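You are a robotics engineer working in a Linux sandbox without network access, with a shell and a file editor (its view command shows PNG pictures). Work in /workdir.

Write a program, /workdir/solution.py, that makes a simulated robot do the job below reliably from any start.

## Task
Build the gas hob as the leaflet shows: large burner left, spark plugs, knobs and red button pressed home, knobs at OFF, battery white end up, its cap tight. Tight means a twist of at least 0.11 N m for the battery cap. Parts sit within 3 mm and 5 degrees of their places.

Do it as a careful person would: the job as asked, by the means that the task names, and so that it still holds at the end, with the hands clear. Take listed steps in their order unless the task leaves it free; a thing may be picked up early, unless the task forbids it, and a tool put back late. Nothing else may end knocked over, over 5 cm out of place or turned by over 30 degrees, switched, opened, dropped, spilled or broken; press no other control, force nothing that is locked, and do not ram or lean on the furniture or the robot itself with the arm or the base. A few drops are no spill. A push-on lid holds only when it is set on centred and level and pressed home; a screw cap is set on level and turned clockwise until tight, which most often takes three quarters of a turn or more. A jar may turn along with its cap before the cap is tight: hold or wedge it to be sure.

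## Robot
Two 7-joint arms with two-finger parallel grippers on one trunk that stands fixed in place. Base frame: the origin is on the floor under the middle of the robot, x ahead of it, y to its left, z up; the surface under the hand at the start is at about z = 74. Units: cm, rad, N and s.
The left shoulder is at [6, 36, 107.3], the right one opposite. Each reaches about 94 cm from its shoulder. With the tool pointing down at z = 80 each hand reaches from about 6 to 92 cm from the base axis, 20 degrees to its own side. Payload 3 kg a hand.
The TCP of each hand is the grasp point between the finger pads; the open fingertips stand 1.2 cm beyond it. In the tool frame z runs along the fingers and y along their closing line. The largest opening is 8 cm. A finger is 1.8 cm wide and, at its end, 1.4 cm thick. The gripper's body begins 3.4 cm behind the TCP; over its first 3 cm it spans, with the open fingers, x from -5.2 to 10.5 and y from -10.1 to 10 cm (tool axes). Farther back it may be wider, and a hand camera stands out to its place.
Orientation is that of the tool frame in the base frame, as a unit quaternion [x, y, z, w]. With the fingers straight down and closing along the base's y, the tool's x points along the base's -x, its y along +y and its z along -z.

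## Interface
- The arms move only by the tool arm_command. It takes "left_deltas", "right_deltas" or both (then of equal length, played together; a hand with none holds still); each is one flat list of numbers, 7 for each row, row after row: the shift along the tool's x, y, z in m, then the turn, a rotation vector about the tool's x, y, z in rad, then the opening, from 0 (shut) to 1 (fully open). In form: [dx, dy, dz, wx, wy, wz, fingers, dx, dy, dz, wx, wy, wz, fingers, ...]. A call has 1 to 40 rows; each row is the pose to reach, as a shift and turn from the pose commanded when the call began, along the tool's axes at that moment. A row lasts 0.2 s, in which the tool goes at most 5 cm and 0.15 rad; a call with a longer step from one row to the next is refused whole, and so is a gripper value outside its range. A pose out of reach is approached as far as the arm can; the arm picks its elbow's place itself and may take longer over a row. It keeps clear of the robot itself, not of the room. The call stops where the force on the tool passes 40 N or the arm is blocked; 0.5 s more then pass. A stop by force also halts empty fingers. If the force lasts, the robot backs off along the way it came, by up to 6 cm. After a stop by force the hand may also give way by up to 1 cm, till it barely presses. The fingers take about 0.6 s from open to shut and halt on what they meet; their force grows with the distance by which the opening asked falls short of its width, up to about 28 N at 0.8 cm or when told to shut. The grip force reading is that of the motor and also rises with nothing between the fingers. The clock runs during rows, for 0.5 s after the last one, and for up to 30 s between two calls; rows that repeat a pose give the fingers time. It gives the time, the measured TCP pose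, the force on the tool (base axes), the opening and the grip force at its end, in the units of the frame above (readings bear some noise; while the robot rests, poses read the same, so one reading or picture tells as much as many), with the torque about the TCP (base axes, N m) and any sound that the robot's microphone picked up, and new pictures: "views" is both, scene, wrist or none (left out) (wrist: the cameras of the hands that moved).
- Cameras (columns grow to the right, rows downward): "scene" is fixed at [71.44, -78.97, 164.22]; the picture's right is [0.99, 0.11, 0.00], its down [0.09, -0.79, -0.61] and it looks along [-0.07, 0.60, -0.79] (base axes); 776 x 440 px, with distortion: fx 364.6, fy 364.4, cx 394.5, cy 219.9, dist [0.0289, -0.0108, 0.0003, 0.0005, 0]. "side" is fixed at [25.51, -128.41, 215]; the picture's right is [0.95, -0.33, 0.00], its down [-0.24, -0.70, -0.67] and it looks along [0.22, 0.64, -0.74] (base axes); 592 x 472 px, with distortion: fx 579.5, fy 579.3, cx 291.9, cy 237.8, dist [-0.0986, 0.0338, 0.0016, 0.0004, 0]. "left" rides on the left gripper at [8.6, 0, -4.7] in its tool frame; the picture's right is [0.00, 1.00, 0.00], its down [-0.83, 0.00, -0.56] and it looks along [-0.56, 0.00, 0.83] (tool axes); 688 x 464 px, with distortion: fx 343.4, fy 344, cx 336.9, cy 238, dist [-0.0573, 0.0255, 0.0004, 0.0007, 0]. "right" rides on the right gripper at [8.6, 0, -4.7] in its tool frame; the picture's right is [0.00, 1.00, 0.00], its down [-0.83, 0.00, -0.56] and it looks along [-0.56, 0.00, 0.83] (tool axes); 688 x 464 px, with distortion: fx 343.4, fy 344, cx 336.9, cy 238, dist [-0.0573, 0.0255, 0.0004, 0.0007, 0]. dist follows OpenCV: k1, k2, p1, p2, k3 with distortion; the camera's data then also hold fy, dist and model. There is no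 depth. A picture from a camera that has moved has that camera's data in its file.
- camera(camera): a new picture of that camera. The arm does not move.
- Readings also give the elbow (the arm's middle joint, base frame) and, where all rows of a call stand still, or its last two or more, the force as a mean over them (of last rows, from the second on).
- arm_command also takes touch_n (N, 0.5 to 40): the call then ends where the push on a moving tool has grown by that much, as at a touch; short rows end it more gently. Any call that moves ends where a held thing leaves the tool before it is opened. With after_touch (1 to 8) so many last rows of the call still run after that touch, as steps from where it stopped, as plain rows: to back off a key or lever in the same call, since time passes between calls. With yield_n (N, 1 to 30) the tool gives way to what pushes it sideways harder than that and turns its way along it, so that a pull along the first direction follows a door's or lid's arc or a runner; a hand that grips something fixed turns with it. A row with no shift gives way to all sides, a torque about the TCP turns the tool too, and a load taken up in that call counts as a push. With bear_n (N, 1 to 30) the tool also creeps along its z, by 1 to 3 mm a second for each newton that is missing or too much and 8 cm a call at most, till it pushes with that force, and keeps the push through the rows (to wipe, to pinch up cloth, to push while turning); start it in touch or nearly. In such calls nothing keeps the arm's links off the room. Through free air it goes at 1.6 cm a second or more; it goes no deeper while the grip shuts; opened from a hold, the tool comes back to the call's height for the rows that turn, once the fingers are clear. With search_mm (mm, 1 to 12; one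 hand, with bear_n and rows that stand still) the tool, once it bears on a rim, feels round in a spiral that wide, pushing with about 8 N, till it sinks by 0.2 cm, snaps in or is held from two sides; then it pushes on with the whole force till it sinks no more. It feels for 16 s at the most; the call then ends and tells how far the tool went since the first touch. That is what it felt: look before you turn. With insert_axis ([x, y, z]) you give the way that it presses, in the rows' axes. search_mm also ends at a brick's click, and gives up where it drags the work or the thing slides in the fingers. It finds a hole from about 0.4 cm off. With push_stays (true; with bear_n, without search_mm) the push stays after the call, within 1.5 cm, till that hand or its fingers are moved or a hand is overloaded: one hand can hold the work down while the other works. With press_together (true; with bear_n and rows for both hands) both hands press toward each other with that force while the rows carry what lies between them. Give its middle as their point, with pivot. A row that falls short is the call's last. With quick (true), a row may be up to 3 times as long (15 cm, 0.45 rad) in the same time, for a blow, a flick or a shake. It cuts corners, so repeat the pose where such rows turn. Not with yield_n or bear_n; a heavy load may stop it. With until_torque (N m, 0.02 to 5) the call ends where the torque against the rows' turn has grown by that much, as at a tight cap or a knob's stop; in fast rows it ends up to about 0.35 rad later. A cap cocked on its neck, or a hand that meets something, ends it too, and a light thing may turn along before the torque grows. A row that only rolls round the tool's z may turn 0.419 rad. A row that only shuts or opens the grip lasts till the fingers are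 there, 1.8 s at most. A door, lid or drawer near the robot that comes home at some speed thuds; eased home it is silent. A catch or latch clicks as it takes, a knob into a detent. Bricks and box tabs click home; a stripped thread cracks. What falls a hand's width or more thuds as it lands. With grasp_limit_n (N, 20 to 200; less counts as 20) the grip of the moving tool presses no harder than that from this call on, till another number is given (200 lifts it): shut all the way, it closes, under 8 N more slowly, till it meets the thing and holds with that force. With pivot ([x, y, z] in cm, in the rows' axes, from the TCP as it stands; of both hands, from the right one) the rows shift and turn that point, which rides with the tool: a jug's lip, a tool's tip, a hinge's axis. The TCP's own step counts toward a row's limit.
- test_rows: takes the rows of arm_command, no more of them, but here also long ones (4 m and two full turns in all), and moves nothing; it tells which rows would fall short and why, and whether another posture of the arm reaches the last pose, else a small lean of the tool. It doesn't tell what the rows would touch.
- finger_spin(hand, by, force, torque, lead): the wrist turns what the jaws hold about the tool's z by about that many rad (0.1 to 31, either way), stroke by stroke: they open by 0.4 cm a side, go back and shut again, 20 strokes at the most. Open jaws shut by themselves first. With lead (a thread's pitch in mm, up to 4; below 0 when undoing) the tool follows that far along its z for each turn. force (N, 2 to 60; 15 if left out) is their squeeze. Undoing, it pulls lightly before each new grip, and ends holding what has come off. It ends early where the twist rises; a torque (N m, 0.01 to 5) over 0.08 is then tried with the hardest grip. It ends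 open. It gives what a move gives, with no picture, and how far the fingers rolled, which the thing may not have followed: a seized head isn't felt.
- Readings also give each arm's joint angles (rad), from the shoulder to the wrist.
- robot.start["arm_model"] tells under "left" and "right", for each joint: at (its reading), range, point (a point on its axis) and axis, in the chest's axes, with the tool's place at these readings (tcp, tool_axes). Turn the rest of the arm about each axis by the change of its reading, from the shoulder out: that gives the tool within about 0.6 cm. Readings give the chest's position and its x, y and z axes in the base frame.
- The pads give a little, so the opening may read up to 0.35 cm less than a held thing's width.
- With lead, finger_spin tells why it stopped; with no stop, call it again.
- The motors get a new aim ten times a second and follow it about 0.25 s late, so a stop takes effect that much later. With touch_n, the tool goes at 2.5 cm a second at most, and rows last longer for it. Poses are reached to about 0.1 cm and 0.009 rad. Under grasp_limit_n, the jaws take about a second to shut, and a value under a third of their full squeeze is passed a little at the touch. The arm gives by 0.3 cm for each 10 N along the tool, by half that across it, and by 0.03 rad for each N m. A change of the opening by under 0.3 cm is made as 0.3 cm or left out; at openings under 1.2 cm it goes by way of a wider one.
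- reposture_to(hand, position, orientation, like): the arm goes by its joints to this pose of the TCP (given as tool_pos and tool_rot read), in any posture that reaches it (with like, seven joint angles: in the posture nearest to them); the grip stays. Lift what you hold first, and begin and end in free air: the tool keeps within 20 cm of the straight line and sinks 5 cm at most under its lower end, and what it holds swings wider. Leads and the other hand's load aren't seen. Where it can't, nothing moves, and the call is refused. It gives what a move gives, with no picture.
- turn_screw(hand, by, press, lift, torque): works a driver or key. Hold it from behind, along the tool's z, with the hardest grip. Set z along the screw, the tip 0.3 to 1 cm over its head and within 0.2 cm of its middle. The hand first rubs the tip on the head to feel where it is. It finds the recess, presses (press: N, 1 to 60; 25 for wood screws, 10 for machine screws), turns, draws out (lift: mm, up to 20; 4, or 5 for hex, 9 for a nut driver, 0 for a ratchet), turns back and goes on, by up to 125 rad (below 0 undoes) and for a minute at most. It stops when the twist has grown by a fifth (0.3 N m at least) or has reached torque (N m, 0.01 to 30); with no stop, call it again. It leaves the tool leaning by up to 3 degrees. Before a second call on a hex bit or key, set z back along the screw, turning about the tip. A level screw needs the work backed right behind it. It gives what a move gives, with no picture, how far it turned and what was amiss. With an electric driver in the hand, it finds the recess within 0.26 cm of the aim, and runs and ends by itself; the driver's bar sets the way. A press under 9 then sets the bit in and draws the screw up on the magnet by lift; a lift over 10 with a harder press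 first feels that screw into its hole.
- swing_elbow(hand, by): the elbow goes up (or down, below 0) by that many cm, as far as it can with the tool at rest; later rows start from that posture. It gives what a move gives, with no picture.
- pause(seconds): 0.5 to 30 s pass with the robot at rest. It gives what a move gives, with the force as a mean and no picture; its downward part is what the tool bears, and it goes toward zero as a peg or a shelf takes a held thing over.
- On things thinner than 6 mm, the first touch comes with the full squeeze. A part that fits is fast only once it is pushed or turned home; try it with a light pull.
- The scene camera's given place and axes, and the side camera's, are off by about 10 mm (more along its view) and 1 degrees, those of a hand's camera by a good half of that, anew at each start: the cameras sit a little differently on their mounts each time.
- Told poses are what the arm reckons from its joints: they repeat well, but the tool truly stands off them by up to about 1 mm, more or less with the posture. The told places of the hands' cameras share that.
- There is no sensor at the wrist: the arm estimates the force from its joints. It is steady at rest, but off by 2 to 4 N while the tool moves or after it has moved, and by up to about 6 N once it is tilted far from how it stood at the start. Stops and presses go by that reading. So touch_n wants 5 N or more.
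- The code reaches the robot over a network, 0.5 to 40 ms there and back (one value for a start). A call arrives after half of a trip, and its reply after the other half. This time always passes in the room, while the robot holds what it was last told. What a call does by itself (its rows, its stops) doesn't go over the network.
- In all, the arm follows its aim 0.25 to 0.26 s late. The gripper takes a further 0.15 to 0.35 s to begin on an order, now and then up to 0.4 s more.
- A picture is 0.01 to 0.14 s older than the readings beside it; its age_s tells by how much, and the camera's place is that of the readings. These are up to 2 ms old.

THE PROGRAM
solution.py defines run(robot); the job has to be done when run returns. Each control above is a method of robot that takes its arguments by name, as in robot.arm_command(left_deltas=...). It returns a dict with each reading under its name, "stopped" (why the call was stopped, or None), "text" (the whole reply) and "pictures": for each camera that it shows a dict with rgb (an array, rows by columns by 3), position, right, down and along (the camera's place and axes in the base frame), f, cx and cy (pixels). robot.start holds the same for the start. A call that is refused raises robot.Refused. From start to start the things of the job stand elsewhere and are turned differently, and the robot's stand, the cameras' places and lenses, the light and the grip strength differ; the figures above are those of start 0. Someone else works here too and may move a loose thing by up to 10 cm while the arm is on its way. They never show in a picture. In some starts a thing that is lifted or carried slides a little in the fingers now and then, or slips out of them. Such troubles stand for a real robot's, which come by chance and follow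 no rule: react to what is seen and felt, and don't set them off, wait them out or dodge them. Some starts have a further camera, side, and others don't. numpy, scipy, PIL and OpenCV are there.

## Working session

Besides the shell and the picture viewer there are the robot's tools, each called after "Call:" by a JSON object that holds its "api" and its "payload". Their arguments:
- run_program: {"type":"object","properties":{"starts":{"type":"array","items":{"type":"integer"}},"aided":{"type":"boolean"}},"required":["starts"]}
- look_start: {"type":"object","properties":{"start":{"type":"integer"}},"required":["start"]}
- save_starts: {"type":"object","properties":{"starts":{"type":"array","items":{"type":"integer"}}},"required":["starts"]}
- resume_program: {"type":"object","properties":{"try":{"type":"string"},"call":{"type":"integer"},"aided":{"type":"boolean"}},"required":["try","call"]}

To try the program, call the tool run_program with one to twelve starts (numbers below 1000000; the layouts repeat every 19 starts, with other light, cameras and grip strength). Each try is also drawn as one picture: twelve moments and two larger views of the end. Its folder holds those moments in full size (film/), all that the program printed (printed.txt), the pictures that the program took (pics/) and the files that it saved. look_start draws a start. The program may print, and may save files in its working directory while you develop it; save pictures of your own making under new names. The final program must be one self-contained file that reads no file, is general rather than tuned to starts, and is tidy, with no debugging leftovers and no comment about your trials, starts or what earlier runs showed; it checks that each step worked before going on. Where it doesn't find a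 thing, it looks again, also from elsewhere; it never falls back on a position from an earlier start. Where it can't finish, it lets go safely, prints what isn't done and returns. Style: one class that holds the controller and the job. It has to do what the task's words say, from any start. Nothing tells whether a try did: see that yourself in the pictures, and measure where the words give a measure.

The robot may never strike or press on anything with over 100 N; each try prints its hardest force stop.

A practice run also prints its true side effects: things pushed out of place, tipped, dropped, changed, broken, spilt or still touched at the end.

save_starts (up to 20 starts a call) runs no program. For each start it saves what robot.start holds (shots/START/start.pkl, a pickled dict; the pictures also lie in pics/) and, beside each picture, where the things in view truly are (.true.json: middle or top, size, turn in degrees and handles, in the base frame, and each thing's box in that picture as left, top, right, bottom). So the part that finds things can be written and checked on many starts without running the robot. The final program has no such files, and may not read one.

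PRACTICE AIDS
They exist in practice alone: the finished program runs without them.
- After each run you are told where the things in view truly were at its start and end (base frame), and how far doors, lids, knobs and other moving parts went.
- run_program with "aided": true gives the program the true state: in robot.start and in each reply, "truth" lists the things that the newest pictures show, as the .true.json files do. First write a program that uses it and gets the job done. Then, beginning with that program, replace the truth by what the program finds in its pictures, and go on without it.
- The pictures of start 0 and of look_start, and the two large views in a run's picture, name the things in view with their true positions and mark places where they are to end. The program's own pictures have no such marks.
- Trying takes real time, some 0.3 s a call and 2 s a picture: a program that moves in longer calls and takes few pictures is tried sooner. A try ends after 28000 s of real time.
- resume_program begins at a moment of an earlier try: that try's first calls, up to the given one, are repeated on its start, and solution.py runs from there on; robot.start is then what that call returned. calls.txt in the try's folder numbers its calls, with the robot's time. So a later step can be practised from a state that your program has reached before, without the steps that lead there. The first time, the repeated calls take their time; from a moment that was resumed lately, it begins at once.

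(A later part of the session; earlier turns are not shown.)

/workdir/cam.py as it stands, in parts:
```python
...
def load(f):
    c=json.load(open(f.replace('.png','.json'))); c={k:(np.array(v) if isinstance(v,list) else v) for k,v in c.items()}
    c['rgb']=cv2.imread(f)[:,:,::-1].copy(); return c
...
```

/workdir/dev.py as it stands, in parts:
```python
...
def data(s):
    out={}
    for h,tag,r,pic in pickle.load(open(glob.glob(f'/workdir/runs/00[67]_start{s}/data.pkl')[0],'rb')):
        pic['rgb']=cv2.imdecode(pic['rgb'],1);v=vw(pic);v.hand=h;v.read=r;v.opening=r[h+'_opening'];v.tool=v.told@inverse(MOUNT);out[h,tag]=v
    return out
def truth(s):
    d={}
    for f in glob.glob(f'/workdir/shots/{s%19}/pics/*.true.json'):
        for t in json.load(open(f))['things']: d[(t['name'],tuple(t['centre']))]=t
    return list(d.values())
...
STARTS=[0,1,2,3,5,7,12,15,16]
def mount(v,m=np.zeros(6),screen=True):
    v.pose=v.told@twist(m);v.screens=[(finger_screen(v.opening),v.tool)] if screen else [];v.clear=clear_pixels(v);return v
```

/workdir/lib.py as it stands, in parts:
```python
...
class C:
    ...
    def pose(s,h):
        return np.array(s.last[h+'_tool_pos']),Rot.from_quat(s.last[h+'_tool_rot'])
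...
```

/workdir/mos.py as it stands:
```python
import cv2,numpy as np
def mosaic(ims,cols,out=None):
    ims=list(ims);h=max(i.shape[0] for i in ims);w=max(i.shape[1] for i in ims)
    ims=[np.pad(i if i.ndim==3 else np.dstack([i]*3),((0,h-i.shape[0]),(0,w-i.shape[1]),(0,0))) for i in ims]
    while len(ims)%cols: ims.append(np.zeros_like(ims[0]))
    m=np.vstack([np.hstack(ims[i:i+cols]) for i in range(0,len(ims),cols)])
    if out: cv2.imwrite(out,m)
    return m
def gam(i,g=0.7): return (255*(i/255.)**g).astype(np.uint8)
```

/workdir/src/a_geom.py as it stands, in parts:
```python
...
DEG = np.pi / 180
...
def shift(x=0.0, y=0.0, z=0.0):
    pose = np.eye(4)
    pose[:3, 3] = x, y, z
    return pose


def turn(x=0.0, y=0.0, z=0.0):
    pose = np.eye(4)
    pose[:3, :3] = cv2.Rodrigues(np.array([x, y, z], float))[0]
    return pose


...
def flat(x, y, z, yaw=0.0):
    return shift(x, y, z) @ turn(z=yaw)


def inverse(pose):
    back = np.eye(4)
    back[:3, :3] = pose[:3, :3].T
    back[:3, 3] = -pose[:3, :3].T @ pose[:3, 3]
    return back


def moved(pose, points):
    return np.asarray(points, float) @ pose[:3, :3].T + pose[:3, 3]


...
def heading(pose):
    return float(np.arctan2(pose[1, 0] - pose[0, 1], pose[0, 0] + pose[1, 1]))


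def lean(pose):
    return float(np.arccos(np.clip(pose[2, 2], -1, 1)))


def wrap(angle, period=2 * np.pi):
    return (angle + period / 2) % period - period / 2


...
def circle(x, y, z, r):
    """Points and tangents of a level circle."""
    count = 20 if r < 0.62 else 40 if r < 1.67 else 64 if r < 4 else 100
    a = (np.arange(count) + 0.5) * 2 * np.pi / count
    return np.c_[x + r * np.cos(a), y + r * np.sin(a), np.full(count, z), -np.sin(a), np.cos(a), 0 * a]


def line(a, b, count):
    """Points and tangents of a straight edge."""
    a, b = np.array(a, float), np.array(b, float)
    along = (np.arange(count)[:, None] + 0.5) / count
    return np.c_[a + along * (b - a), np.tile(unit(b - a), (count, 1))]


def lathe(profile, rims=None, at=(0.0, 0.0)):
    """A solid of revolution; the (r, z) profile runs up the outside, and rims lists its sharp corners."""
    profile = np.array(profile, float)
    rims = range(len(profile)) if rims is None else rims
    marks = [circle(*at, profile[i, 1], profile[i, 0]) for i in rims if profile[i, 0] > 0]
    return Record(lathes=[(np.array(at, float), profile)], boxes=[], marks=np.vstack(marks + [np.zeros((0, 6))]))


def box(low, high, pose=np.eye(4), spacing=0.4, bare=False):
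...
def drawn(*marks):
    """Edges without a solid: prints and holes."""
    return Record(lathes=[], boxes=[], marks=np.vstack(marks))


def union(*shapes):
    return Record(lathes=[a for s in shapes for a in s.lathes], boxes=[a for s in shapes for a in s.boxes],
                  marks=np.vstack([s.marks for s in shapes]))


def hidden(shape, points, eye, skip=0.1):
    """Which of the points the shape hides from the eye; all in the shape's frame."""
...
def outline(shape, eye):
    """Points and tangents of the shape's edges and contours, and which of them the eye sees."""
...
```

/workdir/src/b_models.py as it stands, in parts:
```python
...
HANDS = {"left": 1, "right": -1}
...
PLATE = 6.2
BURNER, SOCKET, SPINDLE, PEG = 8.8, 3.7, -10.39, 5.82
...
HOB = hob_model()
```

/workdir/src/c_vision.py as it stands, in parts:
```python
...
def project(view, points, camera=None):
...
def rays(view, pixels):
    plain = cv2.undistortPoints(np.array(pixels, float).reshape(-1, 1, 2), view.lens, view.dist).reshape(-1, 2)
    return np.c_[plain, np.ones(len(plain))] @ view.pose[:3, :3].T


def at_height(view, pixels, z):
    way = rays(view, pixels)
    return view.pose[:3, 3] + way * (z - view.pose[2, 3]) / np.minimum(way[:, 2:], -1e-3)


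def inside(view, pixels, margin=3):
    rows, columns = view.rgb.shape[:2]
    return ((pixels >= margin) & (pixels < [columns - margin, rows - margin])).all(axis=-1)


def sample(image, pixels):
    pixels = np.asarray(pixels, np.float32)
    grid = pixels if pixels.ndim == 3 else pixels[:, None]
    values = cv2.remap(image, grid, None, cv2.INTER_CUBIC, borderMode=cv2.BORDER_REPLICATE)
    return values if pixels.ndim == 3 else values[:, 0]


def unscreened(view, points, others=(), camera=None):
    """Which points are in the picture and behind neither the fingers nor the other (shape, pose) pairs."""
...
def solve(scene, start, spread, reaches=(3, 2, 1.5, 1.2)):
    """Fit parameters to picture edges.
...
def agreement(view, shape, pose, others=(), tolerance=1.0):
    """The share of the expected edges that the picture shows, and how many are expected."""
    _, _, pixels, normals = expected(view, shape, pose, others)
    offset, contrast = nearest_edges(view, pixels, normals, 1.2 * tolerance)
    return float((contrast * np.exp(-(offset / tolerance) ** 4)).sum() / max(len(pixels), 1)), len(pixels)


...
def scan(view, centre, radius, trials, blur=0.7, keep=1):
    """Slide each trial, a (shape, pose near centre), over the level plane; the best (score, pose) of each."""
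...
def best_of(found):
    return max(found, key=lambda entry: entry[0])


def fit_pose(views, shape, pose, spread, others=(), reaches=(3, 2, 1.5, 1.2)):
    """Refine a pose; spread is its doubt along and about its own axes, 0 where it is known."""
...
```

View /workdir/v/a.png

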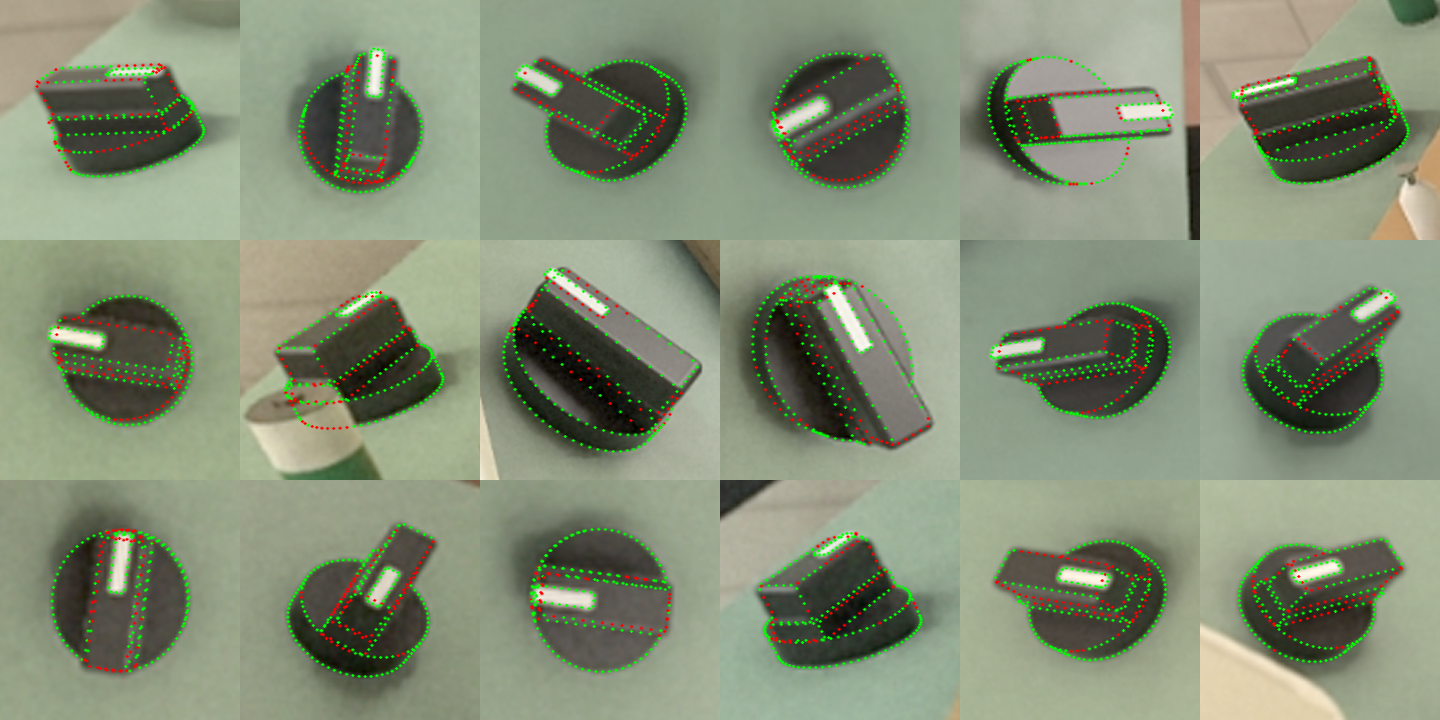

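```bash
cd /workdir && cat m_parts.py; cat > t1.py <<'E'
from dev import *
for s in range(19):
    T=truth(s);print(s,len(T),[ (t['name'],t['centre'][:2]) for t in T if t['name'] in('spark plug','gas hob')])
E
python3 t1.py
```

```text
from dev import *
x0,_=pickle.load(open('hob4.pkl','rb'));M={'right':x0[:6],'left':x0[6:12]}
MOUNT=np.eye(4);MOUNT[:3,:3]=Rotation.from_matrix(np.array([[0,1,0],[-.8263,0,-.5632],[-.5632,0,.8263]]).T).as_matrix();MOUNT[:3,3]=8.6,0,-4.7
def tool(r,h):
    T=np.eye(4);T[:3,:3]=Rotation.from_quat(r[h+'_tool_rot']).as_matrix();T[:3,3]=r[h+'_tool_pos'];return T
def fingers(w): return union(*[box((-.9,min(s*w/2,s*(w/2+1.5)),-.7),(.9,max(s*w/2,s*(w/2+1.5)),1.22),bare=True) for s in (1,-1)])
def base(p):
    g=Record(**p);return lathe([(g.ri,0),(g.r0,0),(g.r0,g.z0),(g.r1,g.z1),(g.r1,g.z2),(g.r2,g.z2),(g.r2,g.z3),(g.r3,2.4),(g.ri,2.4)])
def cap(p):
    g=Record(**p);return lathe([(0,0),(g.r0-.1,0),(g.r0,.1),(g.r0,g.z0),(g.r1,g.z0),(g.r1,g.z1),(g.r1*.7,g.z2-.08),(0,g.z2)],(1,3,4,5))
def ring(p):
    g=Record(**p);return lathe([(g.ri,0),(g.r,0),(g.r,g.h),(g.ri,g.h)])
def button(p):
    g=Record(**p);return lathe([(g.ri,0),(g.r,0),(g.r,g.h),(g.r2,g.h2),(0,g.h2),(0,.8),(g.ri,.8)],(0,1,2,3))
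def bcap(p):
    g=Record(**p);return lathe([(g.ri,0),(g.r,0),(g.r,g.h),(g.r2,g.h2),(g.r3,g.h2),(g.r3,g.h3-.08),(g.r3-.1,g.h3),(0,g.h3),(0,1.2),(g.ri,1.2)],(0,1,2,4,5,6))
def batt(p):
    g=Record(**p);return lathe([(0,0),(g.r,0),(g.r,g.h),(g.r,g.h2),(g.r2,g.h2),(g.r2,g.h3),(0,g.h3)])
def plug(p):
    g=Record(**p);return lathe([(0,0),(g.r,0),(g.r,g.h),(g.r2,g.h2),(.05,g.h2),(.05,g.h3-.05),(g.r3,g.h3-.05),(g.r3,g.h3),(0,g.h3)],(1,3,7))
L={'sbase':(base,dict(ri=1.25,r0=1.8,z0=.75,r1=2.07,z1=1.05,z2=2.,r2=1.5,z3=2.25,r3=1.38),1.6,62,(50.5,38.8)),
'lbase':(base,dict(ri=1.25,r0=1.8,z0=.75,r1=2.65,z1=1.05,z2=2.,r2=2.1,z3=2.25,r3=1.98),1.6,40,(59.1,-59.4)),
'scap':(cap,dict(r0=1.5,z0=.5,r1=2.3,z1=.85,z2=1.15),1.3,64,(62.7,35.9)),
'lcap':(cap,dict(r0=2.1,z0=.5,r1=2.9,z1=.85,z2=1.15),1.3,42,(48.5,-63.7)),
'lring':(ring,dict(ri=2.17,r=2.72,h=1.1),1.3,66,(71.5,42.6)),
'sring':(ring,dict(ri=1.57,r=2.12,h=1.1),1.3,47,(67.6,-59)),
'bezel':(ring,dict(ri=1.35,r=2.,h=.8),1.3,None,None),
'button':(button,dict(ri=.6,r=1.,h=.95,r2=.75,h2=1.2),1.4,69,(52.7,31.87)),
'bcap':(bcap,dict(ri=1.05,r=1.45,h=1.6,r2=1.,h2=1.8,r3=.57,h3=2.4),1.5,51,(37.6,-44.15)),
'batt':(batt,dict(r=.7,h=3.7,h2=4.9,r2=.25,h3=5.05),5.2,36,(35.5,-17.3)),
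'plug':(plug,dict(r=.35,h=2.7,r2=.2,h2=2.9,r3=.2,h3=3.3),3.4,None,None)}
if __name__=='__main__':
  ims=[]
  for n,(b,p,zt,k,xy) in L.items():
    h,o,pics,a,c=pickle.load(open(f'runs/005_start4/{n}.pkl','rb'))
    V=[vw(pics[0]['pictures'][h],M[h]),vw(pics[1]['pictures'][o],M[o]),vw(pics[2]['pictures'][o],M[o])]
    T=[V[0].told@inverse(MOUNT),tool(a,h),tool(c,h)];G=shift(z=zt)@turn(x=np.pi)
    for v,t in zip(V,T): v.screens=[(fingers(a[h+'_opening']),t)]
    if k: V.append(vw(f'runs/003_start4/pics/{k:03d}_{h}.png',M[h]))
    def obs(x):
        P=G@twist([*x[:5],0])
        O=[(V[i],(shift(*x[2+3*i:5+3*i]) if i else np.eye(4))@V[i].pose,T[i]@P,()) for i in range(3)]
        if k:O.append((V[3],V[3].pose,shift(xy[0]+x[11],xy[1]+x[12],74+x[13]),()))
        return O
    sp=[.1,.1,.1,.03,.03]+[.08]*6+[.2,.2,.03];sh=b(p)
    x=solve(lambda x:[(v,c,sh,H,o) for v,c,H,o in obs(x)],np.zeros(14),sp,(8,5,3,2))
    print(n);x,p=measure(b,p,obs,list(p),x,sp,(3,2,1.5,1.2,1.2));print('    ',x[:5].round(3))
    ims+=[overlay(v,[(b(p),H,())],230,cam=c) for v,c,H,_ in obs(x)]+[np.zeros((9,9,3),np.uint8)]*(not k)
  mosaic(ims,8,'v/a.png')
0 16 [('gas hob', [78.9, -4.2]), ('spark plug', [54.0, -3.3])]
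1 16 [('gas hob', [68.8, -1.0]), ('spark plug', [49.4, 3.1])]
2 16 [('gas hob', [64.1, 4.2]), ('spark plug', [46.7, 8.3])]
3 16 [('gas hob', [72.1, -15.4]), ('spark plug', [54.2, -3.7])]
4 16 [('gas hob', [57.1, -9.5]), ('spark plug', [40.9, -6.7])]
5 16 [('gas hob', [59.1, -8.9])]
6 16 [('gas hob', [71.4, 5.1]), ('spark plug', [52.2, 1.4])]
7 16 [('gas hob', [67.7, 5.4]), ('spark plug', [45.6, 4.7])]
8 16 [('gas hob', [69.0, -9.0]), ('spark plug', [50.9, -3.4])]
9 16 [('gas hob', [67.8, 4.8]), ('spark plug', [47.2, 11.7])]
10 16 [('gas hob', [70.0, -10.0]), ('spark plug', [52.5, -14.8])]
11 16 [('gas hob', [71.1, -0.6]), ('spark plug', [50.2, 4.9])]
12 16 [('gas hob', [58.6, 1.4]), ('spark plug', [35.9, -3.0])]
13 16 [('gas hob', [71.5, -9.6]), ('spark plug', [49.4, -10.7])]
14 16 [('gas hob', [61.4, -9.2]), ('spark plug', [45.0, -6.3])]
15 16 [('gas hob', [64.6, 0.2])]
16 16 [('gas hob', [62.4, 0.3]), ('spark plug', [40.5, 3.6])]
17 16 [('gas hob', [65.7, -5.0]), ('spark plug', [49.9, -1.0])]
18 16 [('gas hob', [61.2, -10.9]), ('spark plug', [41.5, -12.5])]
```

```bash
cd /workdir && cat >> src/b_models.py <<'E'
HOB_BODY = box((-12.6, -18.05, -PLATE), (9.5, 18.05, 0), bare=True)


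def ring_model(inner, outer, height):
    return lathe([(inner, 0), (outer, 0), (outer, height), (inner, height)])


def base_model(outer, neck):
    return lathe([(1.25, 0), (1.79, 0), (1.79, 0.7), (outer, 1.0), (outer, 1.9), (neck, 1.9), (neck, 2.24),
                  (neck - 0.1, 2.4), (1.25, 2.4)], (0, 1, 3, 4, 5, 7, 8))


def cap_model(spigot, rim):
    return lathe([(0, 0), (spigot - 0.1, 0), (spigot, 0.1), (spigot, 0.5), (rim, 0.5), (rim, 0.9), (0.7 * rim, 1.07),
                  (0, 1.15)], (1, 4, 5))


def bowl_model():
    dish = lathe([(1.27, 0), (4.96, 0), (5.48, 1.4), (5.36, 1.4), (4.83, 0.2), (1.27, 0.2)], (1, 2, 3, 4, 5))
    return union(dish, drawn(circle(SOCKET, 0, 0.2, 0.885)))


def support_model():
    return union(*[box(low, high, turn(z=k * np.pi / 2), 0.6) for k in range(4) for low, high in (
        ((6.3, -7, 0), (7, 7, 0.78)), ((6.3, -0.3, 0.78), (7, 0.3, 4.4)), ((2, -0.3, 4.4), (7, 0.3, 5.33)))])


def knob_model():
    mark = [(0.28, 0.18, 2.41), (1.62, 0.18, 2.41), (1.62, -0.18, 2.41), (0.28, -0.18, 2.41)]
    return union(ring_model(0, 1.73, 0.79), box((-1.6, -0.6, 0.79), (1.6, 0.6, 1.35), bare=True),
                 box((-1.55, -0.49, 1.35), (1.55, 0.49, 2.38), spacing=0.25),
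                 drawn(*[line(mark[k - 1], mark[k], 10 if k % 2 else 3) for k in range(4)]))


def block_model():
    return union(box((-1.78, -5.16, 0), (1.78, 5.16, 1.55)), drawn(circle(0, 0, 1.55, 0.77)))


def kind(shape, count, radius, height, tint, period=0.0):
    """period is the turn after which the thing looks the same; 0 for a round one."""
    return Record(shape=shape, count=count, radius=radius, height=height, tint=tint, period=period)


KINDS = {
    "spark plug": kind(lathe([(0, 0), (0.37, 0), (0.37, 2.7), (0.19, 2.87), (0.05, 2.87), (0.05, 3.25), (0.21, 3.25),
                              (0.21, 3.3), (0, 3.3)], (1, 3, 7)), 2, 0.37, 3.3, "pale"),
    "drip bowl": kind(bowl_model(), 2, 5.48, 1.4, "pale", 2 * np.pi),
    "large burner base": kind(base_model(2.68, 2.11), 1, 2.68, 2.4, "pale"),
    "small burner base": kind(base_model(2.09, 1.51), 1, 2.09, 2.4, "pale"),
    "large flame ring": kind(ring_model(2.19, 2.73, 1.08), 1, 2.73, 1.08, "brass"),
    "small flame ring": kind(ring_model(1.59, 2.15, 1.08), 1, 2.15, 1.08, "brass"),
    "large burner cap": kind(cap_model(2.11, 2.89), 1, 2.89, 1.15, "dark"),
    "small burner cap": kind(cap_model(1.49, 2.29), 1, 2.29, 1.15, "dark"),
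    "pan support": kind(support_model(), 2, 9.9, 5.33, "dark", np.pi / 2),
    "bezel": kind(ring_model(1.35, 2.03, 0.82), 2, 2.03, 0.82, "pale"),
    "knob": kind(knob_model(), 2, 1.73, 2.38, "dark", 2 * np.pi),
    "battery": kind(lathe([(0, 0), (0.72, 0), (0.72, 3.64), (0.72, 4.81), (0.235, 4.81), (0.235, 5), (0, 5)],
                          (1, 2, 3, 5)), 1, 0.72, 5.0, "green"),
    "battery cap": kind(lathe([(1.05, 0), (1.48, 0), (1.48, 1.6), (1.1, 1.8), (0.6, 1.8), (0.6, 2.3), (0.5, 2.38),
                               (0, 2.38), (0, 1.2), (1.05, 1.2)], (0, 1, 2, 4, 6)), 1, 1.48, 2.38, "dark"),
    "red button": kind(lathe([(0.59, 0), (1.04, 0), (1.04, 0.95), (0.8, 1.2), (0, 1.2), (0, 0.8), (0.59, 0.8)],
                             (0, 1, 2)), 1, 1.04, 1.2, "red"),
    "block": kind(block_model(), 1, 5.46, 1.55, "wood", np.pi),
}
E
cat > t1.py <<'E'
from dev import *
cal=pickle.load(open('cal9.pkl','rb'))
ims=[]
for s,h,tag in ((0,'right','over'),(1,'left','sur3'),(3,'left','sur2'),(5,'right','sur3'),(7,'left','sur1'),(12,'right','sur1'),(15,'right','over'),(16,'left','sur2')):
    v=mount(data(s)[h,tag],cal[s,h][0])
    L=np.log(v.rgb+12)
    a=L[...,1]-L[...,0];b=L[...,1]-L[...,2]
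    ok=v.clear>0
    g=(a+b)/2
    m=ok&(a>np.percentile(a[ok],60))
    ma,mb,ml=np.median(a[m]),np.median(b[m]),np.median(L[...,1][m])
    print(s,np.round([ma,mb,np.exp(ml)],2))
    im=np.clip(np.dstack([128+(b-mb)*400,128+(L[...,1]-ml)*100,128-(a-ma)*400]),0,255).astype(np.uint8)
    ims+=[cv2.resize(i[::-1,::-1],None,fx=.55,fy=.55,interpolation=cv2.INTER_AREA) for i in (v.raw[...,::-1],im)]
mosaic(ims,4,'v/a.png')
E
python3 t1.py
```

```text
0 [1.3000e-01 2.4000e-01 1.5468e+02]
1 [  0.14   0.22 118.57]
3 [1.0000e-01 2.9000e-01 1.5067e+02]
5 [9.0000e-02 2.5000e-01 1.3526e+02]
7 [  0.14   0.19 129.38]
12 [1.100e-01 2.800e-01 1.335e+02]
15 [  0.18   0.21 129.  ]
16 [7.0000e-02 2.6000e-01 1.3289e+02]
```

View /workdir/v/a.png

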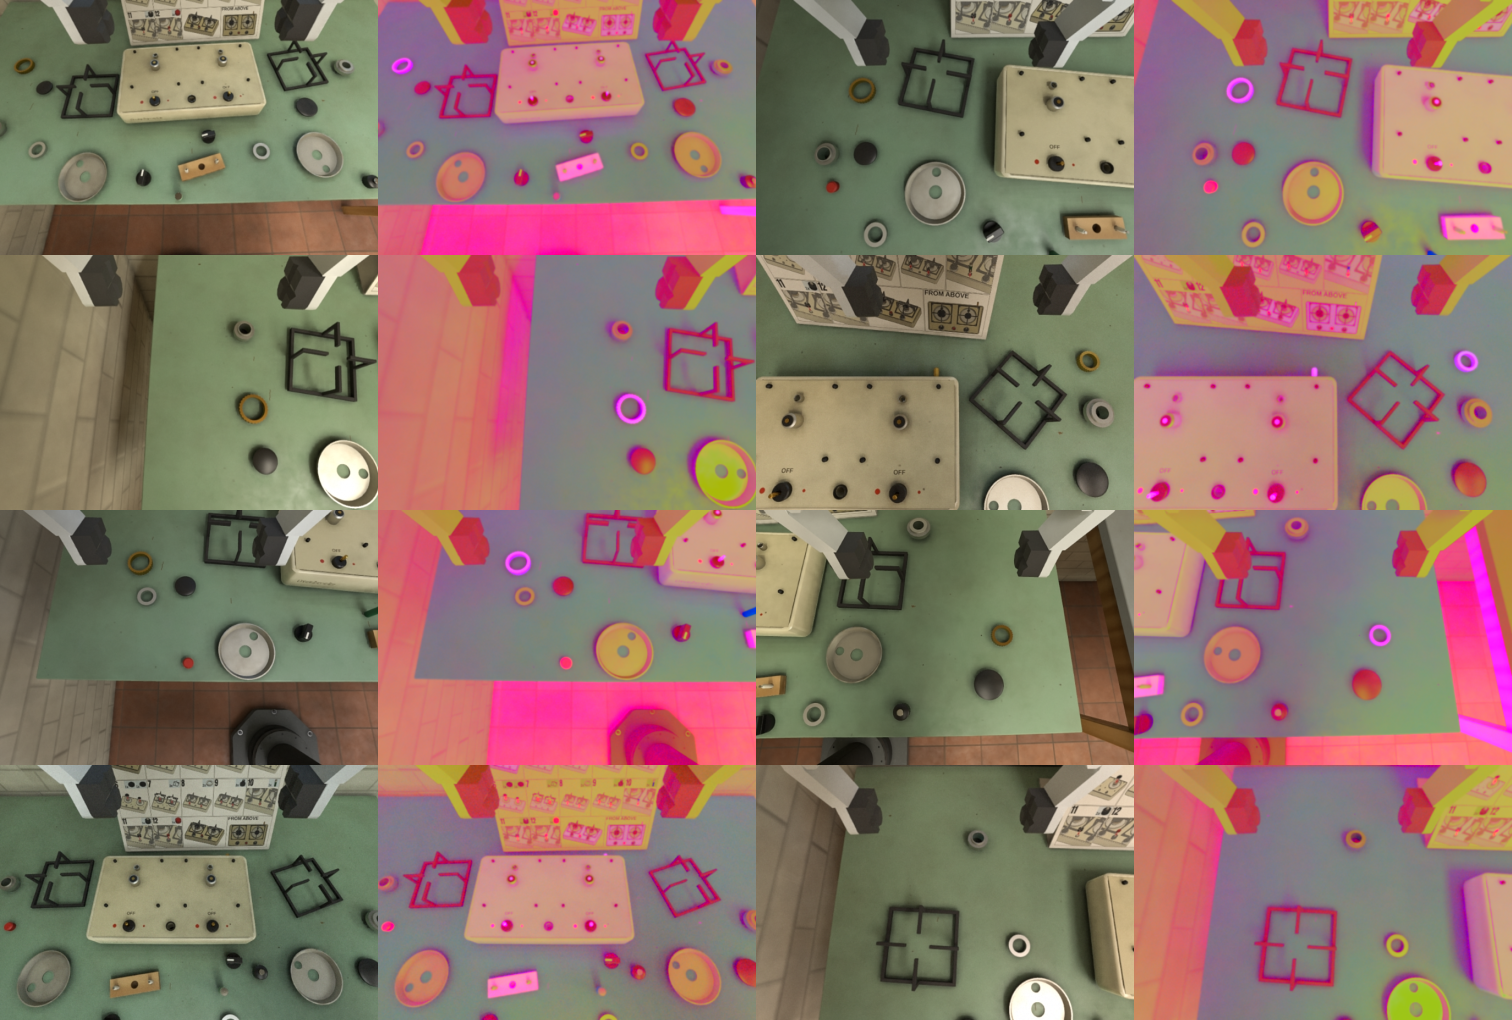

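```bash
cd /workdir && cat >> src/c_vision.py <<'E'
def shades(rgb):
    """Green over red, green over blue and brightness, all as logarithms."""
    red, green, blue = np.moveaxis(np.log(np.maximum(rgb, 0) + 12), -1, 0)
    return np.stack([green - red, green - blue, green], axis=-1)


def silhouette(view, shape, pose):
    """Mask of the pixels that the shape covers."""
    mask = np.zeros(view.rgb.shape[:2], np.uint8)
    corners = [moved(inverse(into), [c[i, (0, 1, 2)] for i in np.ndindex(2, 2, 2)]) for into, c in shape.boxes]
    points = moved(pose, np.vstack([shape.marks[:, :3], *corners]))
    pixels = project(view, points)
    low = np.clip(pixels.min(axis=0) - 8, 0, mask.shape[::-1]).astype(int)
    high = np.clip(pixels.max(axis=0) + 8, 0, mask.shape[::-1]).astype(int)
    size = high - low
    if size.min() > 1:
        count = np.maximum(size // (1 + size.max() // 130), 1)
        grid = np.meshgrid(*[low[k] + (np.arange(count[k]) + 0.5) * size[k] / count[k] - 0.5 for k in (0, 1)])
        far = view.pose[:3, 3] + 150 * rays(view, np.stack(grid, axis=-1))
        back = inverse(pose)
        hit = hidden(shape, moved(back, far), moved(back, view.pose[:3, 3])).reshape(count[::-1])
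        mask[low[1]:high[1], low[0]:high[0]] = cv2.resize(hit.astype(np.float32), tuple(size.tolist())) > 0.5
    return mask
E
cat > t1.py <<'E'
from dev import *
cal=pickle.load(open('cal9.pkl','rb'))
N={'knob bezel':'bezel','hob knob':'knob','igniter battery':'battery'}
R={}
for s in STARTS:
    D=data(s);tab={}
    for h in HANDS:
        v=mount(D[h,'sur3'],cal[s,h][0]);S=shades(v.rgb);ok=v.clear>0
        tab[h]=np.median(S[ok&(S[...,0]>np.percentile(S[...,0][ok],60))],axis=0)
    E=[]
    for (h,tag),v in D.items():
        if tag[:3]=='cal':continue
        mount(v,cal[s,h][0]);S=shades(v.rgb)-tab[h]
        m=cv2.erode(((np.abs(S[...,0])<.05)&(np.abs(S[...,1])<.15)&(v.clear>0)).astype(np.uint8),np.ones((5,5)))
        yy,xx=np.nonzero(m);E.append(at_height(v,np.c_[xx,yy][::7],74)[:,:2])
        for t in truth(s):
            n=N.get(t['name'],t['name'])
            if n not in KINDS:continue
            P=flat(*t['centre'][:2],t['foot_top_z'][0],(t['yaw']+90)*DEG);sh=KINDS[n].shape
            if unscreened(v,moved(P,sh.marks[:,:3]),[(HOB_BODY,cal[s,h][1])]).mean()<.95:continue
            P=fit_pose([v],sh,P,(.2,.2,0,0,0,.02))
            m=cv2.erode(silhouette(v,sh,P),np.ones((3,3)))>0
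            if m.sum()>5:R.setdefault(n,[]).append(np.r_[np.median(S[m],axis=0),agreement(v,sh,P)[0]])
    E=np.vstack(E);H=cal[s,'left'][1];C=np.array([t['centre'] for t in truth(s)])
    print(s,'table',np.percentile(E,[.02,99.98],axis=0).round(0).ravel(),'parts',C[:,:2].min(0),C[:,:2].max(0))
np.set_printoptions(linewidth=200,suppress=True)
for n,r in R.items(): print(n,len(r),*[np.percentile(np.array(r)[:,k],[0,10,50,90,100]).round(2) for k in range(4)])
E
time python3 t1.py
```

```text
0 table [ 47. -74. 115.  64.] parts [ 48.4 -57.3] [86.8 47.2]
1 table [ 42. -69. 112.  70.] parts [ 44.7 -52.8] [85.9 50.3]
2 table [ 37. -64. 107.  75.] parts [ 40.1 -45.3] [80.3 60.9]
3 table [ 42. -84. 112.  54.] parts [ 46.  -68.5] [88.  35.6]
5 table [ 32. -79. 102.  59.] parts [ 36.5 -54.8] [72.3 44.8]
7 table [ 37. -65. 107.  74.] parts [ 42.5 -44.1] [85.4 55.6]
12 table [ 27. -69.  98.  69.] parts [ 30.4 -55.4] [72.3 54.6]
15 table [ 32. -69. 103.  69.] parts [ 36.9 -54.4] [69.  57.9]
16 table [ 32. -69. 103.  70.] parts [ 36.7 -48.4] [82.  51.5]
drip bowl 62 [-0.19 -0.19 -0.17 -0.15 -0.1 ] [-0.19 -0.14 -0.11 -0.07 -0.05] [-0.21 -0.13 -0.    0.42  0.74] [0.49 0.64 0.72 0.79 0.85]
large burner base 29 [-0.17 -0.16 -0.15 -0.12 -0.1 ] [-0.16 -0.15 -0.12 -0.08 -0.06] [-0.31 -0.27 -0.19  0.04  0.23] [0.64 0.76 0.85 0.89 0.93]
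large flame ring 26 [-0.41 -0.39 -0.35 -0.31 -0.3 ] [0.44 0.51 0.59 0.64 0.7 ] [-0.97 -0.61 -0.42 -0.29 -0.28] [0.85 0.86 0.92 0.96 0.98]
large burner cap 27 [-0.17 -0.16 -0.15 -0.14 -0.1 ] [-0.21 -0.18 -0.17 -0.16 -0.14] [-1.16 -1.04 -0.88 -0.61 -0.53] [0.72 0.78 0.91 0.96 0.98]
pan support 49 [-0.16 -0.16 -0.15 -0.14 -0.12] [-0.14 -0.14 -0.12 -0.1  -0.08] [-1.26 -1.12 -1.02 -0.84 -0.73] [0.64 0.75 0.8  0.84 0.87]
bezel 64 [-0.17 -0.16 -0.15 -0.11 -0.09] [-0.26 -0.18 -0.15 -0.09 -0.06] [-0.19 -0.    0.18  0.54  0.65] [0.71 0.8  0.87 0.95 0.99]
small burner cap 27 [-0.19 -0.18 -0.17 -0.15 -0.12] [-0.2  -0.17 -0.13 -0.1  -0.09] [-1.23 -1.05 -0.99 -0.8  -0.6 ] [0.64 0.82 0.92 0.95 0.95]
battery 34 [-0.23 -0.19 -0.12  0.19  0.27] [-0.05 -0.02  0.03  0.12  0.16] [-0.68 -0.58 -0.41 -0.2   0.1 ] [0.63 0.69 0.78 0.86 0.88]
spark plug 28 [-0.23 -0.23 -0.22 -0.2  -0.2 ] [-0.1  -0.08 -0.05  0.01  0.03] [-0.1  -0.01  0.09  0.2   0.29] [0.47 0.58 0.66 0.79 0.85]
knob 41 [-0.17 -0.16 -0.15 -0.12 -0.09] [-0.17 -0.15 -0.12 -0.1  -0.09] [-1.47 -1.26 -1.08 -0.8  -0.61] [0.5  0.71 0.77 0.83 0.87]
small flame ring 27 [-0.41 -0.38 -0.32 -0.27 -0.24] [0.39 0.43 0.52 0.61 0.71] [-0.68 -0.57 -0.46 -0.29 -0.07] [0.83 0.87 0.93 0.96 0.97]
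small burner base 30 [-0.18 -0.16 -0.13 -0.12 -0.09] [-0.15 -0.13 -0.07 -0.04 -0.04] [-0.49 -0.44 -0.23 -0.07  0.15] [0.62 0.66 0.73 0.79 0.9 ]
real	0m14.239s
user	0m13.950s
sys	0m0.337s
```

```bash
cd /workdir
cat > src/d_survey.py <<'E'
# ---------------------------------------------------------------- finding things on the table

TINTS = {"table": 0, "pale": 1, "dark": 2, "warm": 3, "red": 4, "green": 5}
CELL = 0.25
ORIGIN, CELLS = np.array([10.0, -100.0]), (440, 800)


def table_shade(view, hob):
    """The table's colour, from the greener half of what surrounds the hob."""
    around = moved(hob, [(x, y, -PLATE) for x in range(-24, 16) for y in range(-40, 41)])
    values = shades(sample(view.rgb, project(view, around[unscreened(view, around, [(HOB_BODY, hob)])])))
    return np.median(values[values[:, 0] > np.percentile(values[:, 0], 40)], axis=0)


def tints_of(view, table):
    redness, blueness, light = np.moveaxis(shades(view.rgb) - table, -1, 0) * np.reshape([-1, -1, 1], (3, 1, 1))
    rules = [("green", redness < -0.13), ("table", (redness < 0.07) & (light > -1.25)), ("red", redness > 0.65),
             ("warm", (redness > 0.2) & (blueness < -0.17)), ("dark", light < -0.52)]
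    return np.select([rule for _, rule in rules], [TINTS[name] for name, _ in rules], TINTS["pale"]).astype(np.uint8)


def grown(mask, cells):
    size = 2 * int(round(cells)) + 1
    return cv2.dilate(mask, cv2.getStructuringElement(cv2.MORPH_ELLIPSE, (size, size)))


def cell_points(z):
    x, y = (ORIGIN[k] + (np.arange(CELLS[k]) + 0.5) * CELL for k in (0, 1))
    return np.stack(np.broadcast_arrays(x[:, None], y, z), axis=-1)


def cell_of(points):
    index = np.clip((np.asarray(points)[..., :2] - ORIGIN) / CELL, 0, np.subtract(CELLS, 1)).astype(int)
    return index[..., 0], index[..., 1]


def bare_cells(view, z):
    """The cells of the table's plane in which this picture shows bare table."""
    points = cell_points(z)
    bare = cv2.erode(((view.tints == TINTS["table"]) * view.clear).astype(np.float32), np.ones((3, 3)))
    ahead = moved(inverse(view.pose), points)
    return (sample(bare, project(view, points)) > 0.9) & (np.hypot(*ahead.T[:2]).T < 1.3 * ahead[..., 2])


def in_sight(view, shape, pose, others):
    """The share of a thing's outline that nothing hides."""
    marks, seen = outline(shape, moved(inverse(pose), view.pose[:3, 3]))
    return unscreened(view, moved(pose, marks[seen, :3]), others).mean()


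def likeness(view, name, pose, others):
    """How well a thing of that name at that pose explains the picture, from 0 to 1."""
    sort = KINDS[name]
    tints = view.tints[(silhouette(view, sort.shape, pose) > 0) & (view.clear > 0)]
    if len(tints) < 12:
        return 0.0
    solid = np.clip(((tints != TINTS["table"]).mean() - 0.4) / 0.35, 0, 1)
    coloured = min((tints == TINTS[sort.tint]).mean() / (0.3 if name == "battery" else 0.55), 1)
    return agreement(view, sort.shape, pose, others)[0] * solid * (0.55 + 0.45 * coloured)


def mark_forward(view, name, pose):
    """Turn a knob's pose so that its x runs toward the white mark."""
    if name != "knob":
        return pose
    along = np.array([(x, y, 2.4) for x in (0.6, 0.9, 1.2) for y in (-0.1, 0, 0.1)])
    ahead, behind = (sample(view.rgb, project(view, moved(pose, along * [k, 1, 1]))).mean() for k in (1, -1))
    return pose if ahead > behind else pose @ turn(z=np.pi)


def slide_fit(view, name, pose, others, doubt=0.4):
    """Refine the place and heading of a thing that rests on something level."""
    sort = KINDS[name]
    turns = sort.period or lean(pose) % np.pi > 0.1

    def posed(x):
        return shift(*(pose[:3, 3] + [x[0], x[1], 0])) @ turn(z=x[2]) @ shift(*-pose[:3, 3]) @ pose

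    x = solve(lambda x: [(view, view.pose, sort.shape, posed(x), others)], np.zeros(3),
              (doubt, doubt, 0.15 if turns else 1e-4), (4, 2.5, 1.5, 1.2))
    return mark_forward(view, name, posed(x))


def search(view, name, centre, radius, others, rest=np.eye(4)):
    """The likeliest (likeness, pose) of a thing that rests about centre in the given attitude."""
    sort = KINDS[name]
    period = sort.period or (2 * np.pi if lean(rest) % np.pi > 0.1 else 0.1)
    yaws = np.arange(0, period, {"pan support": 4, "block": 6}.get(name, 15) * DEG)
    trials = [(sort.shape, flat(*centre, yaw) @ rest) for yaw in yaws]
    found = scan(view, np.add(centre, [0, 0, 0.5]), radius, trials, 1.0, 2 if len(yaws) == 1 else 1)
    poses = [slide_fit(view, name, pose, others) for _, pose in sorted(found, key=lambda entry: -entry[0])[:2]]
    return best_of([(likeness(view, name, pose, others), pose) for pose in poses])


def things_in(view, mask, z, others, names):
    """Explain the patches of the mask by things that rest at height z: a list of (likeness, name, pose)."""
    mask, found = mask.astype(np.uint8), []
    for _ in range(30):
        count, labels, stats, _ = cv2.connectedComponentsWithStats(cv2.morphologyEx(mask, cv2.MORPH_OPEN, np.ones((3, 3))))
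        if count < 2 or stats[1:, 4].max() < 60:
            break
        patch = labels == 1 + stats[1:, 4].argmax()
        pixels = np.argwhere(patch)[:, ::-1]
        points = at_height(view, pixels, z + 0.7)
        scale = view.lens[0, 0] / np.linalg.norm(points.mean(axis=0) - view.pose[:3, 3])
        tints, guesses = view.tints[patch], [(0.0, None, None)]
        for name in names:
            sort = KINDS[name]
            mine = tints == TINTS[sort.tint]
            if mine.mean() < 0.04 or len(pixels) < 0.5 * (sort.radius * scale) ** 2:
                continue
            centre, extent = cv2.minEnclosingCircle(points[:, :2].astype(np.float32))
            if 0.7 * sort.radius < extent < 22:
                radius = max(extent - sort.radius, 0) + 0.6 * sort.height + 0.5
                for rest in sort.rests:
                    score, pose = search(view, name, np.r_[centre, z], radius, others, rest)
                    cover = silhouette(view, sort.shape, pose) > 0
                    if (cover & patch).sum() > 0.5 * cover.sum() and in_sight(view, sort.shape, pose, others) > 0.75:
                        guesses.append((score + 0.15 * (cover & patch).sum() / len(pixels), name, pose))
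        score, name, pose = best_of(guesses)
        if score > 0.6:
            found.append((score, name, pose))
            mask &= 1 - grown(silhouette(view, KINDS[name].shape, pose), 0.3 * scale)
        else:
            mask[patch] = 0
    return found


E
sed -i 's/"brass"/"warm"/; s/"wood"/"warm"/; s/tint=tint, period=period)/tint=tint, period=period, rests=[np.eye(4)])/' src/b_models.py
echo "exec(open('/workdir/src/d_survey.py').read())" >> dev.py
cat > t_sur.py <<'E'
from dev import *
import time
cal=pickle.load(open('cal9.pkl','rb'))
N={'knob bezel':'bezel','hob knob':'knob','igniter battery':'battery'}
ims=[]
for s in [int(a) for a in sys.argv[1:]] or STARTS:
    t0=time.time();D=data(s);H=cal[s,'right'][1]
    tab={h:table_shade(mount(D[h,'sur3'],cal[s,h][0]),H) for h in HANDS}
    V=[mount(v,cal[s,h][0]) for (h,tag),v in D.items() if tag[:3]!='cal']
    bare=np.zeros(CELLS,bool)
    for v in V: v.tints=tints_of(v,tab[v.hand]);bare|=bare_cells(v,74)
    blocked=cv2.morphologyEx((~bare).astype(np.uint8),cv2.MORPH_OPEN,np.ones((53,53)))
    ims.append(cv2.resize((bare*120+blocked*255).astype(np.uint8)[::-1,::-1],None,fx=.6,fy=.6))
    known=[]
    for v in V:
        px=np.stack(np.meshgrid(np.arange(688),np.arange(464)),-1)
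        reg=(grown(blocked,2)[cell_of(at_height(v,px,74))]==0).reshape(464,688)
        m=reg&(v.tints!=0)&(v.clear>0)
        ex=silhouette(v,HOB_BODY,H)|silhouette(v,HOB,H)
        for sc,n,P in known: ex|=silhouette(v,KINDS[n].shape,P)
        m&=grown(ex,4)==0
        known+=things_in(v,m,74,[(HOB_BODY,H)],[n for n in KINDS if n!='spark plug'])
    out=[]
    for t in truth(s):
        n=N.get(t['name'],t['name'])
        if n not in KINDS or n=='spark plug':continue
        c=[(np.linalg.norm(P[:2,3]-t['centre'][:2]),P) for sc,k,P in known if k==n]
        d,P=min(c,key=lambda e:e[0]) if c else (99,None)
        e=wrap(heading(P)-(t['yaw']+90)*DEG,KINDS[n].period)/DEG if c and KINDS[n].period else 0
        if d>.3 or abs(e)>4:out.append((n,round(d,2),round(e)))
    cnt={n:sum(k==n for _,k,_ in known)-KINDS[n].count for n in KINDS if n!='spark plug'}
    print(s,round(time.time()-t0),'s',out,{n:c for n,c in cnt.items() if c},[(n,round(sc,2)) for sc,n,P in known if sc<.75])
mosaic(ims,3,'v/a.png')
E
python3 t_sur.py
```

```text
0 8 s [('knob', np.float64(0.14), -13)] {} [('small burner base', np.float64(0.71))]
1 10 s [('large burner cap', np.float64(0.62), 0), ('small burner base', np.float64(0.35), 0), ('small burner cap', np.float64(0.62), 0), ('battery', 99, 0)] {'battery': -1} [('pan support', np.float64(0.61)), ('large burner cap', np.float64(0.64)), ('small burner cap', np.float64(0.68))]
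2 10 s [('large burner cap', np.float64(0.42), 0), ('battery', 99, 0)] {'battery': -1} []
3 10 s [('battery', 99, 0)] {'battery': -1} []
5 11 s [('drip bowl', np.float64(0.12), 23), ('small burner cap', np.float64(0.49), 0), ('battery', 99, 0)] {'battery': -1} [('small burner base', np.float64(0.67))]
7 8 s [('battery', 99, 0)] {'battery': -1} [('bezel', np.float64(0.73))]
12 9 s [('drip bowl', np.float64(0.03), 114), ('small burner cap', np.float64(0.32), 0), ('battery', 99, 0)] {'battery': -1} []
15 8 s [('large burner cap', np.float64(0.74), 0), ('small burner base', 99, 0), ('battery', 99, 0), ('knob', np.float64(0.05), -5)] {'small burner base': -1, 'bezel': 1, 'battery': -1} [('large burner cap', np.float64(0.75)), ('bezel', np.float64(0.69))]
16 9 s [('battery', 99, 0)] {'battery': -1} []
```

View /workdir/v/a.png

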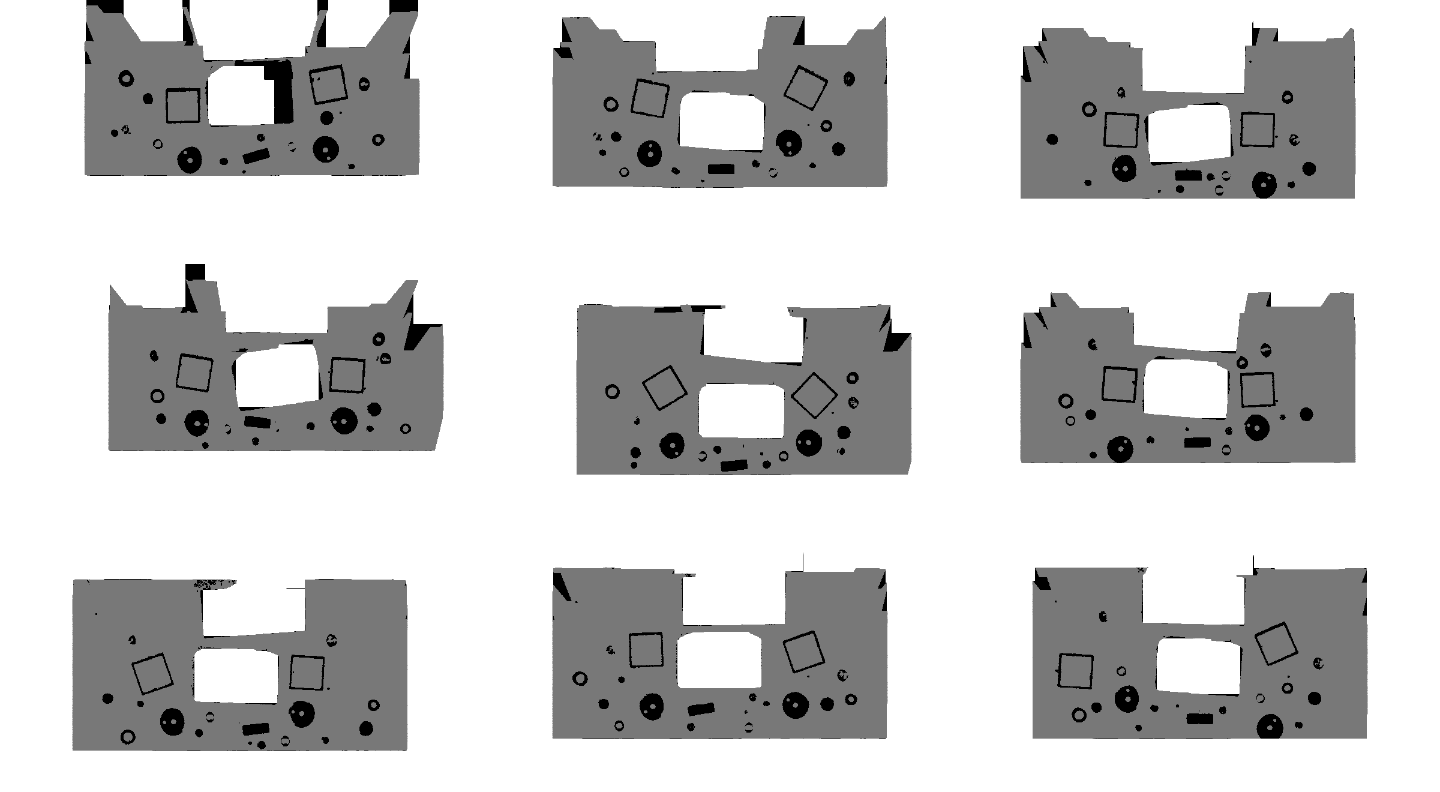

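```bash
cd /workdir && cat > t1.py <<'E'
from dev import *
cal=pickle.load(open('cal9.pkl','rb'))
ims=[];PAL=np.array([(60,110,60),(230,230,230),(20,20,20),(0,180,255),(0,0,255),(0,255,0)],np.uint8)
for s in STARTS:
    D=data(s);H=cal[s,'right'][1]
    tab={h:table_shade(mount(D[h,'sur3'],cal[s,h][0]),H) for h in HANDS}
    for name in ('igniter battery','small burner base'):
      t=[t for t in truth(s) if t['name']==name][0];k=0
      for (h,tag),v in D.items():
        if tag[:3]=='cal':continue
        mount(v,cal[s,h][0]);c=np.array([t['centre']])
        if k<2 and unscreened(v,c).all() and inside(v,project(v,c),40).all():
            k+=1;x,y=project(v,c)[0].astype(int);T=tints_of(v,tab[h])
            ims+=[cv2.resize(i[y-36:y+36,x-36:x+36],(144,144),interpolation=cv2.INTER_NEAREST) for i in (v.raw[...,::-1],PAL[T])]
mosaic(ims,10,'v/a.png')
E
python3 t1.py
```

```text
(no output)
```

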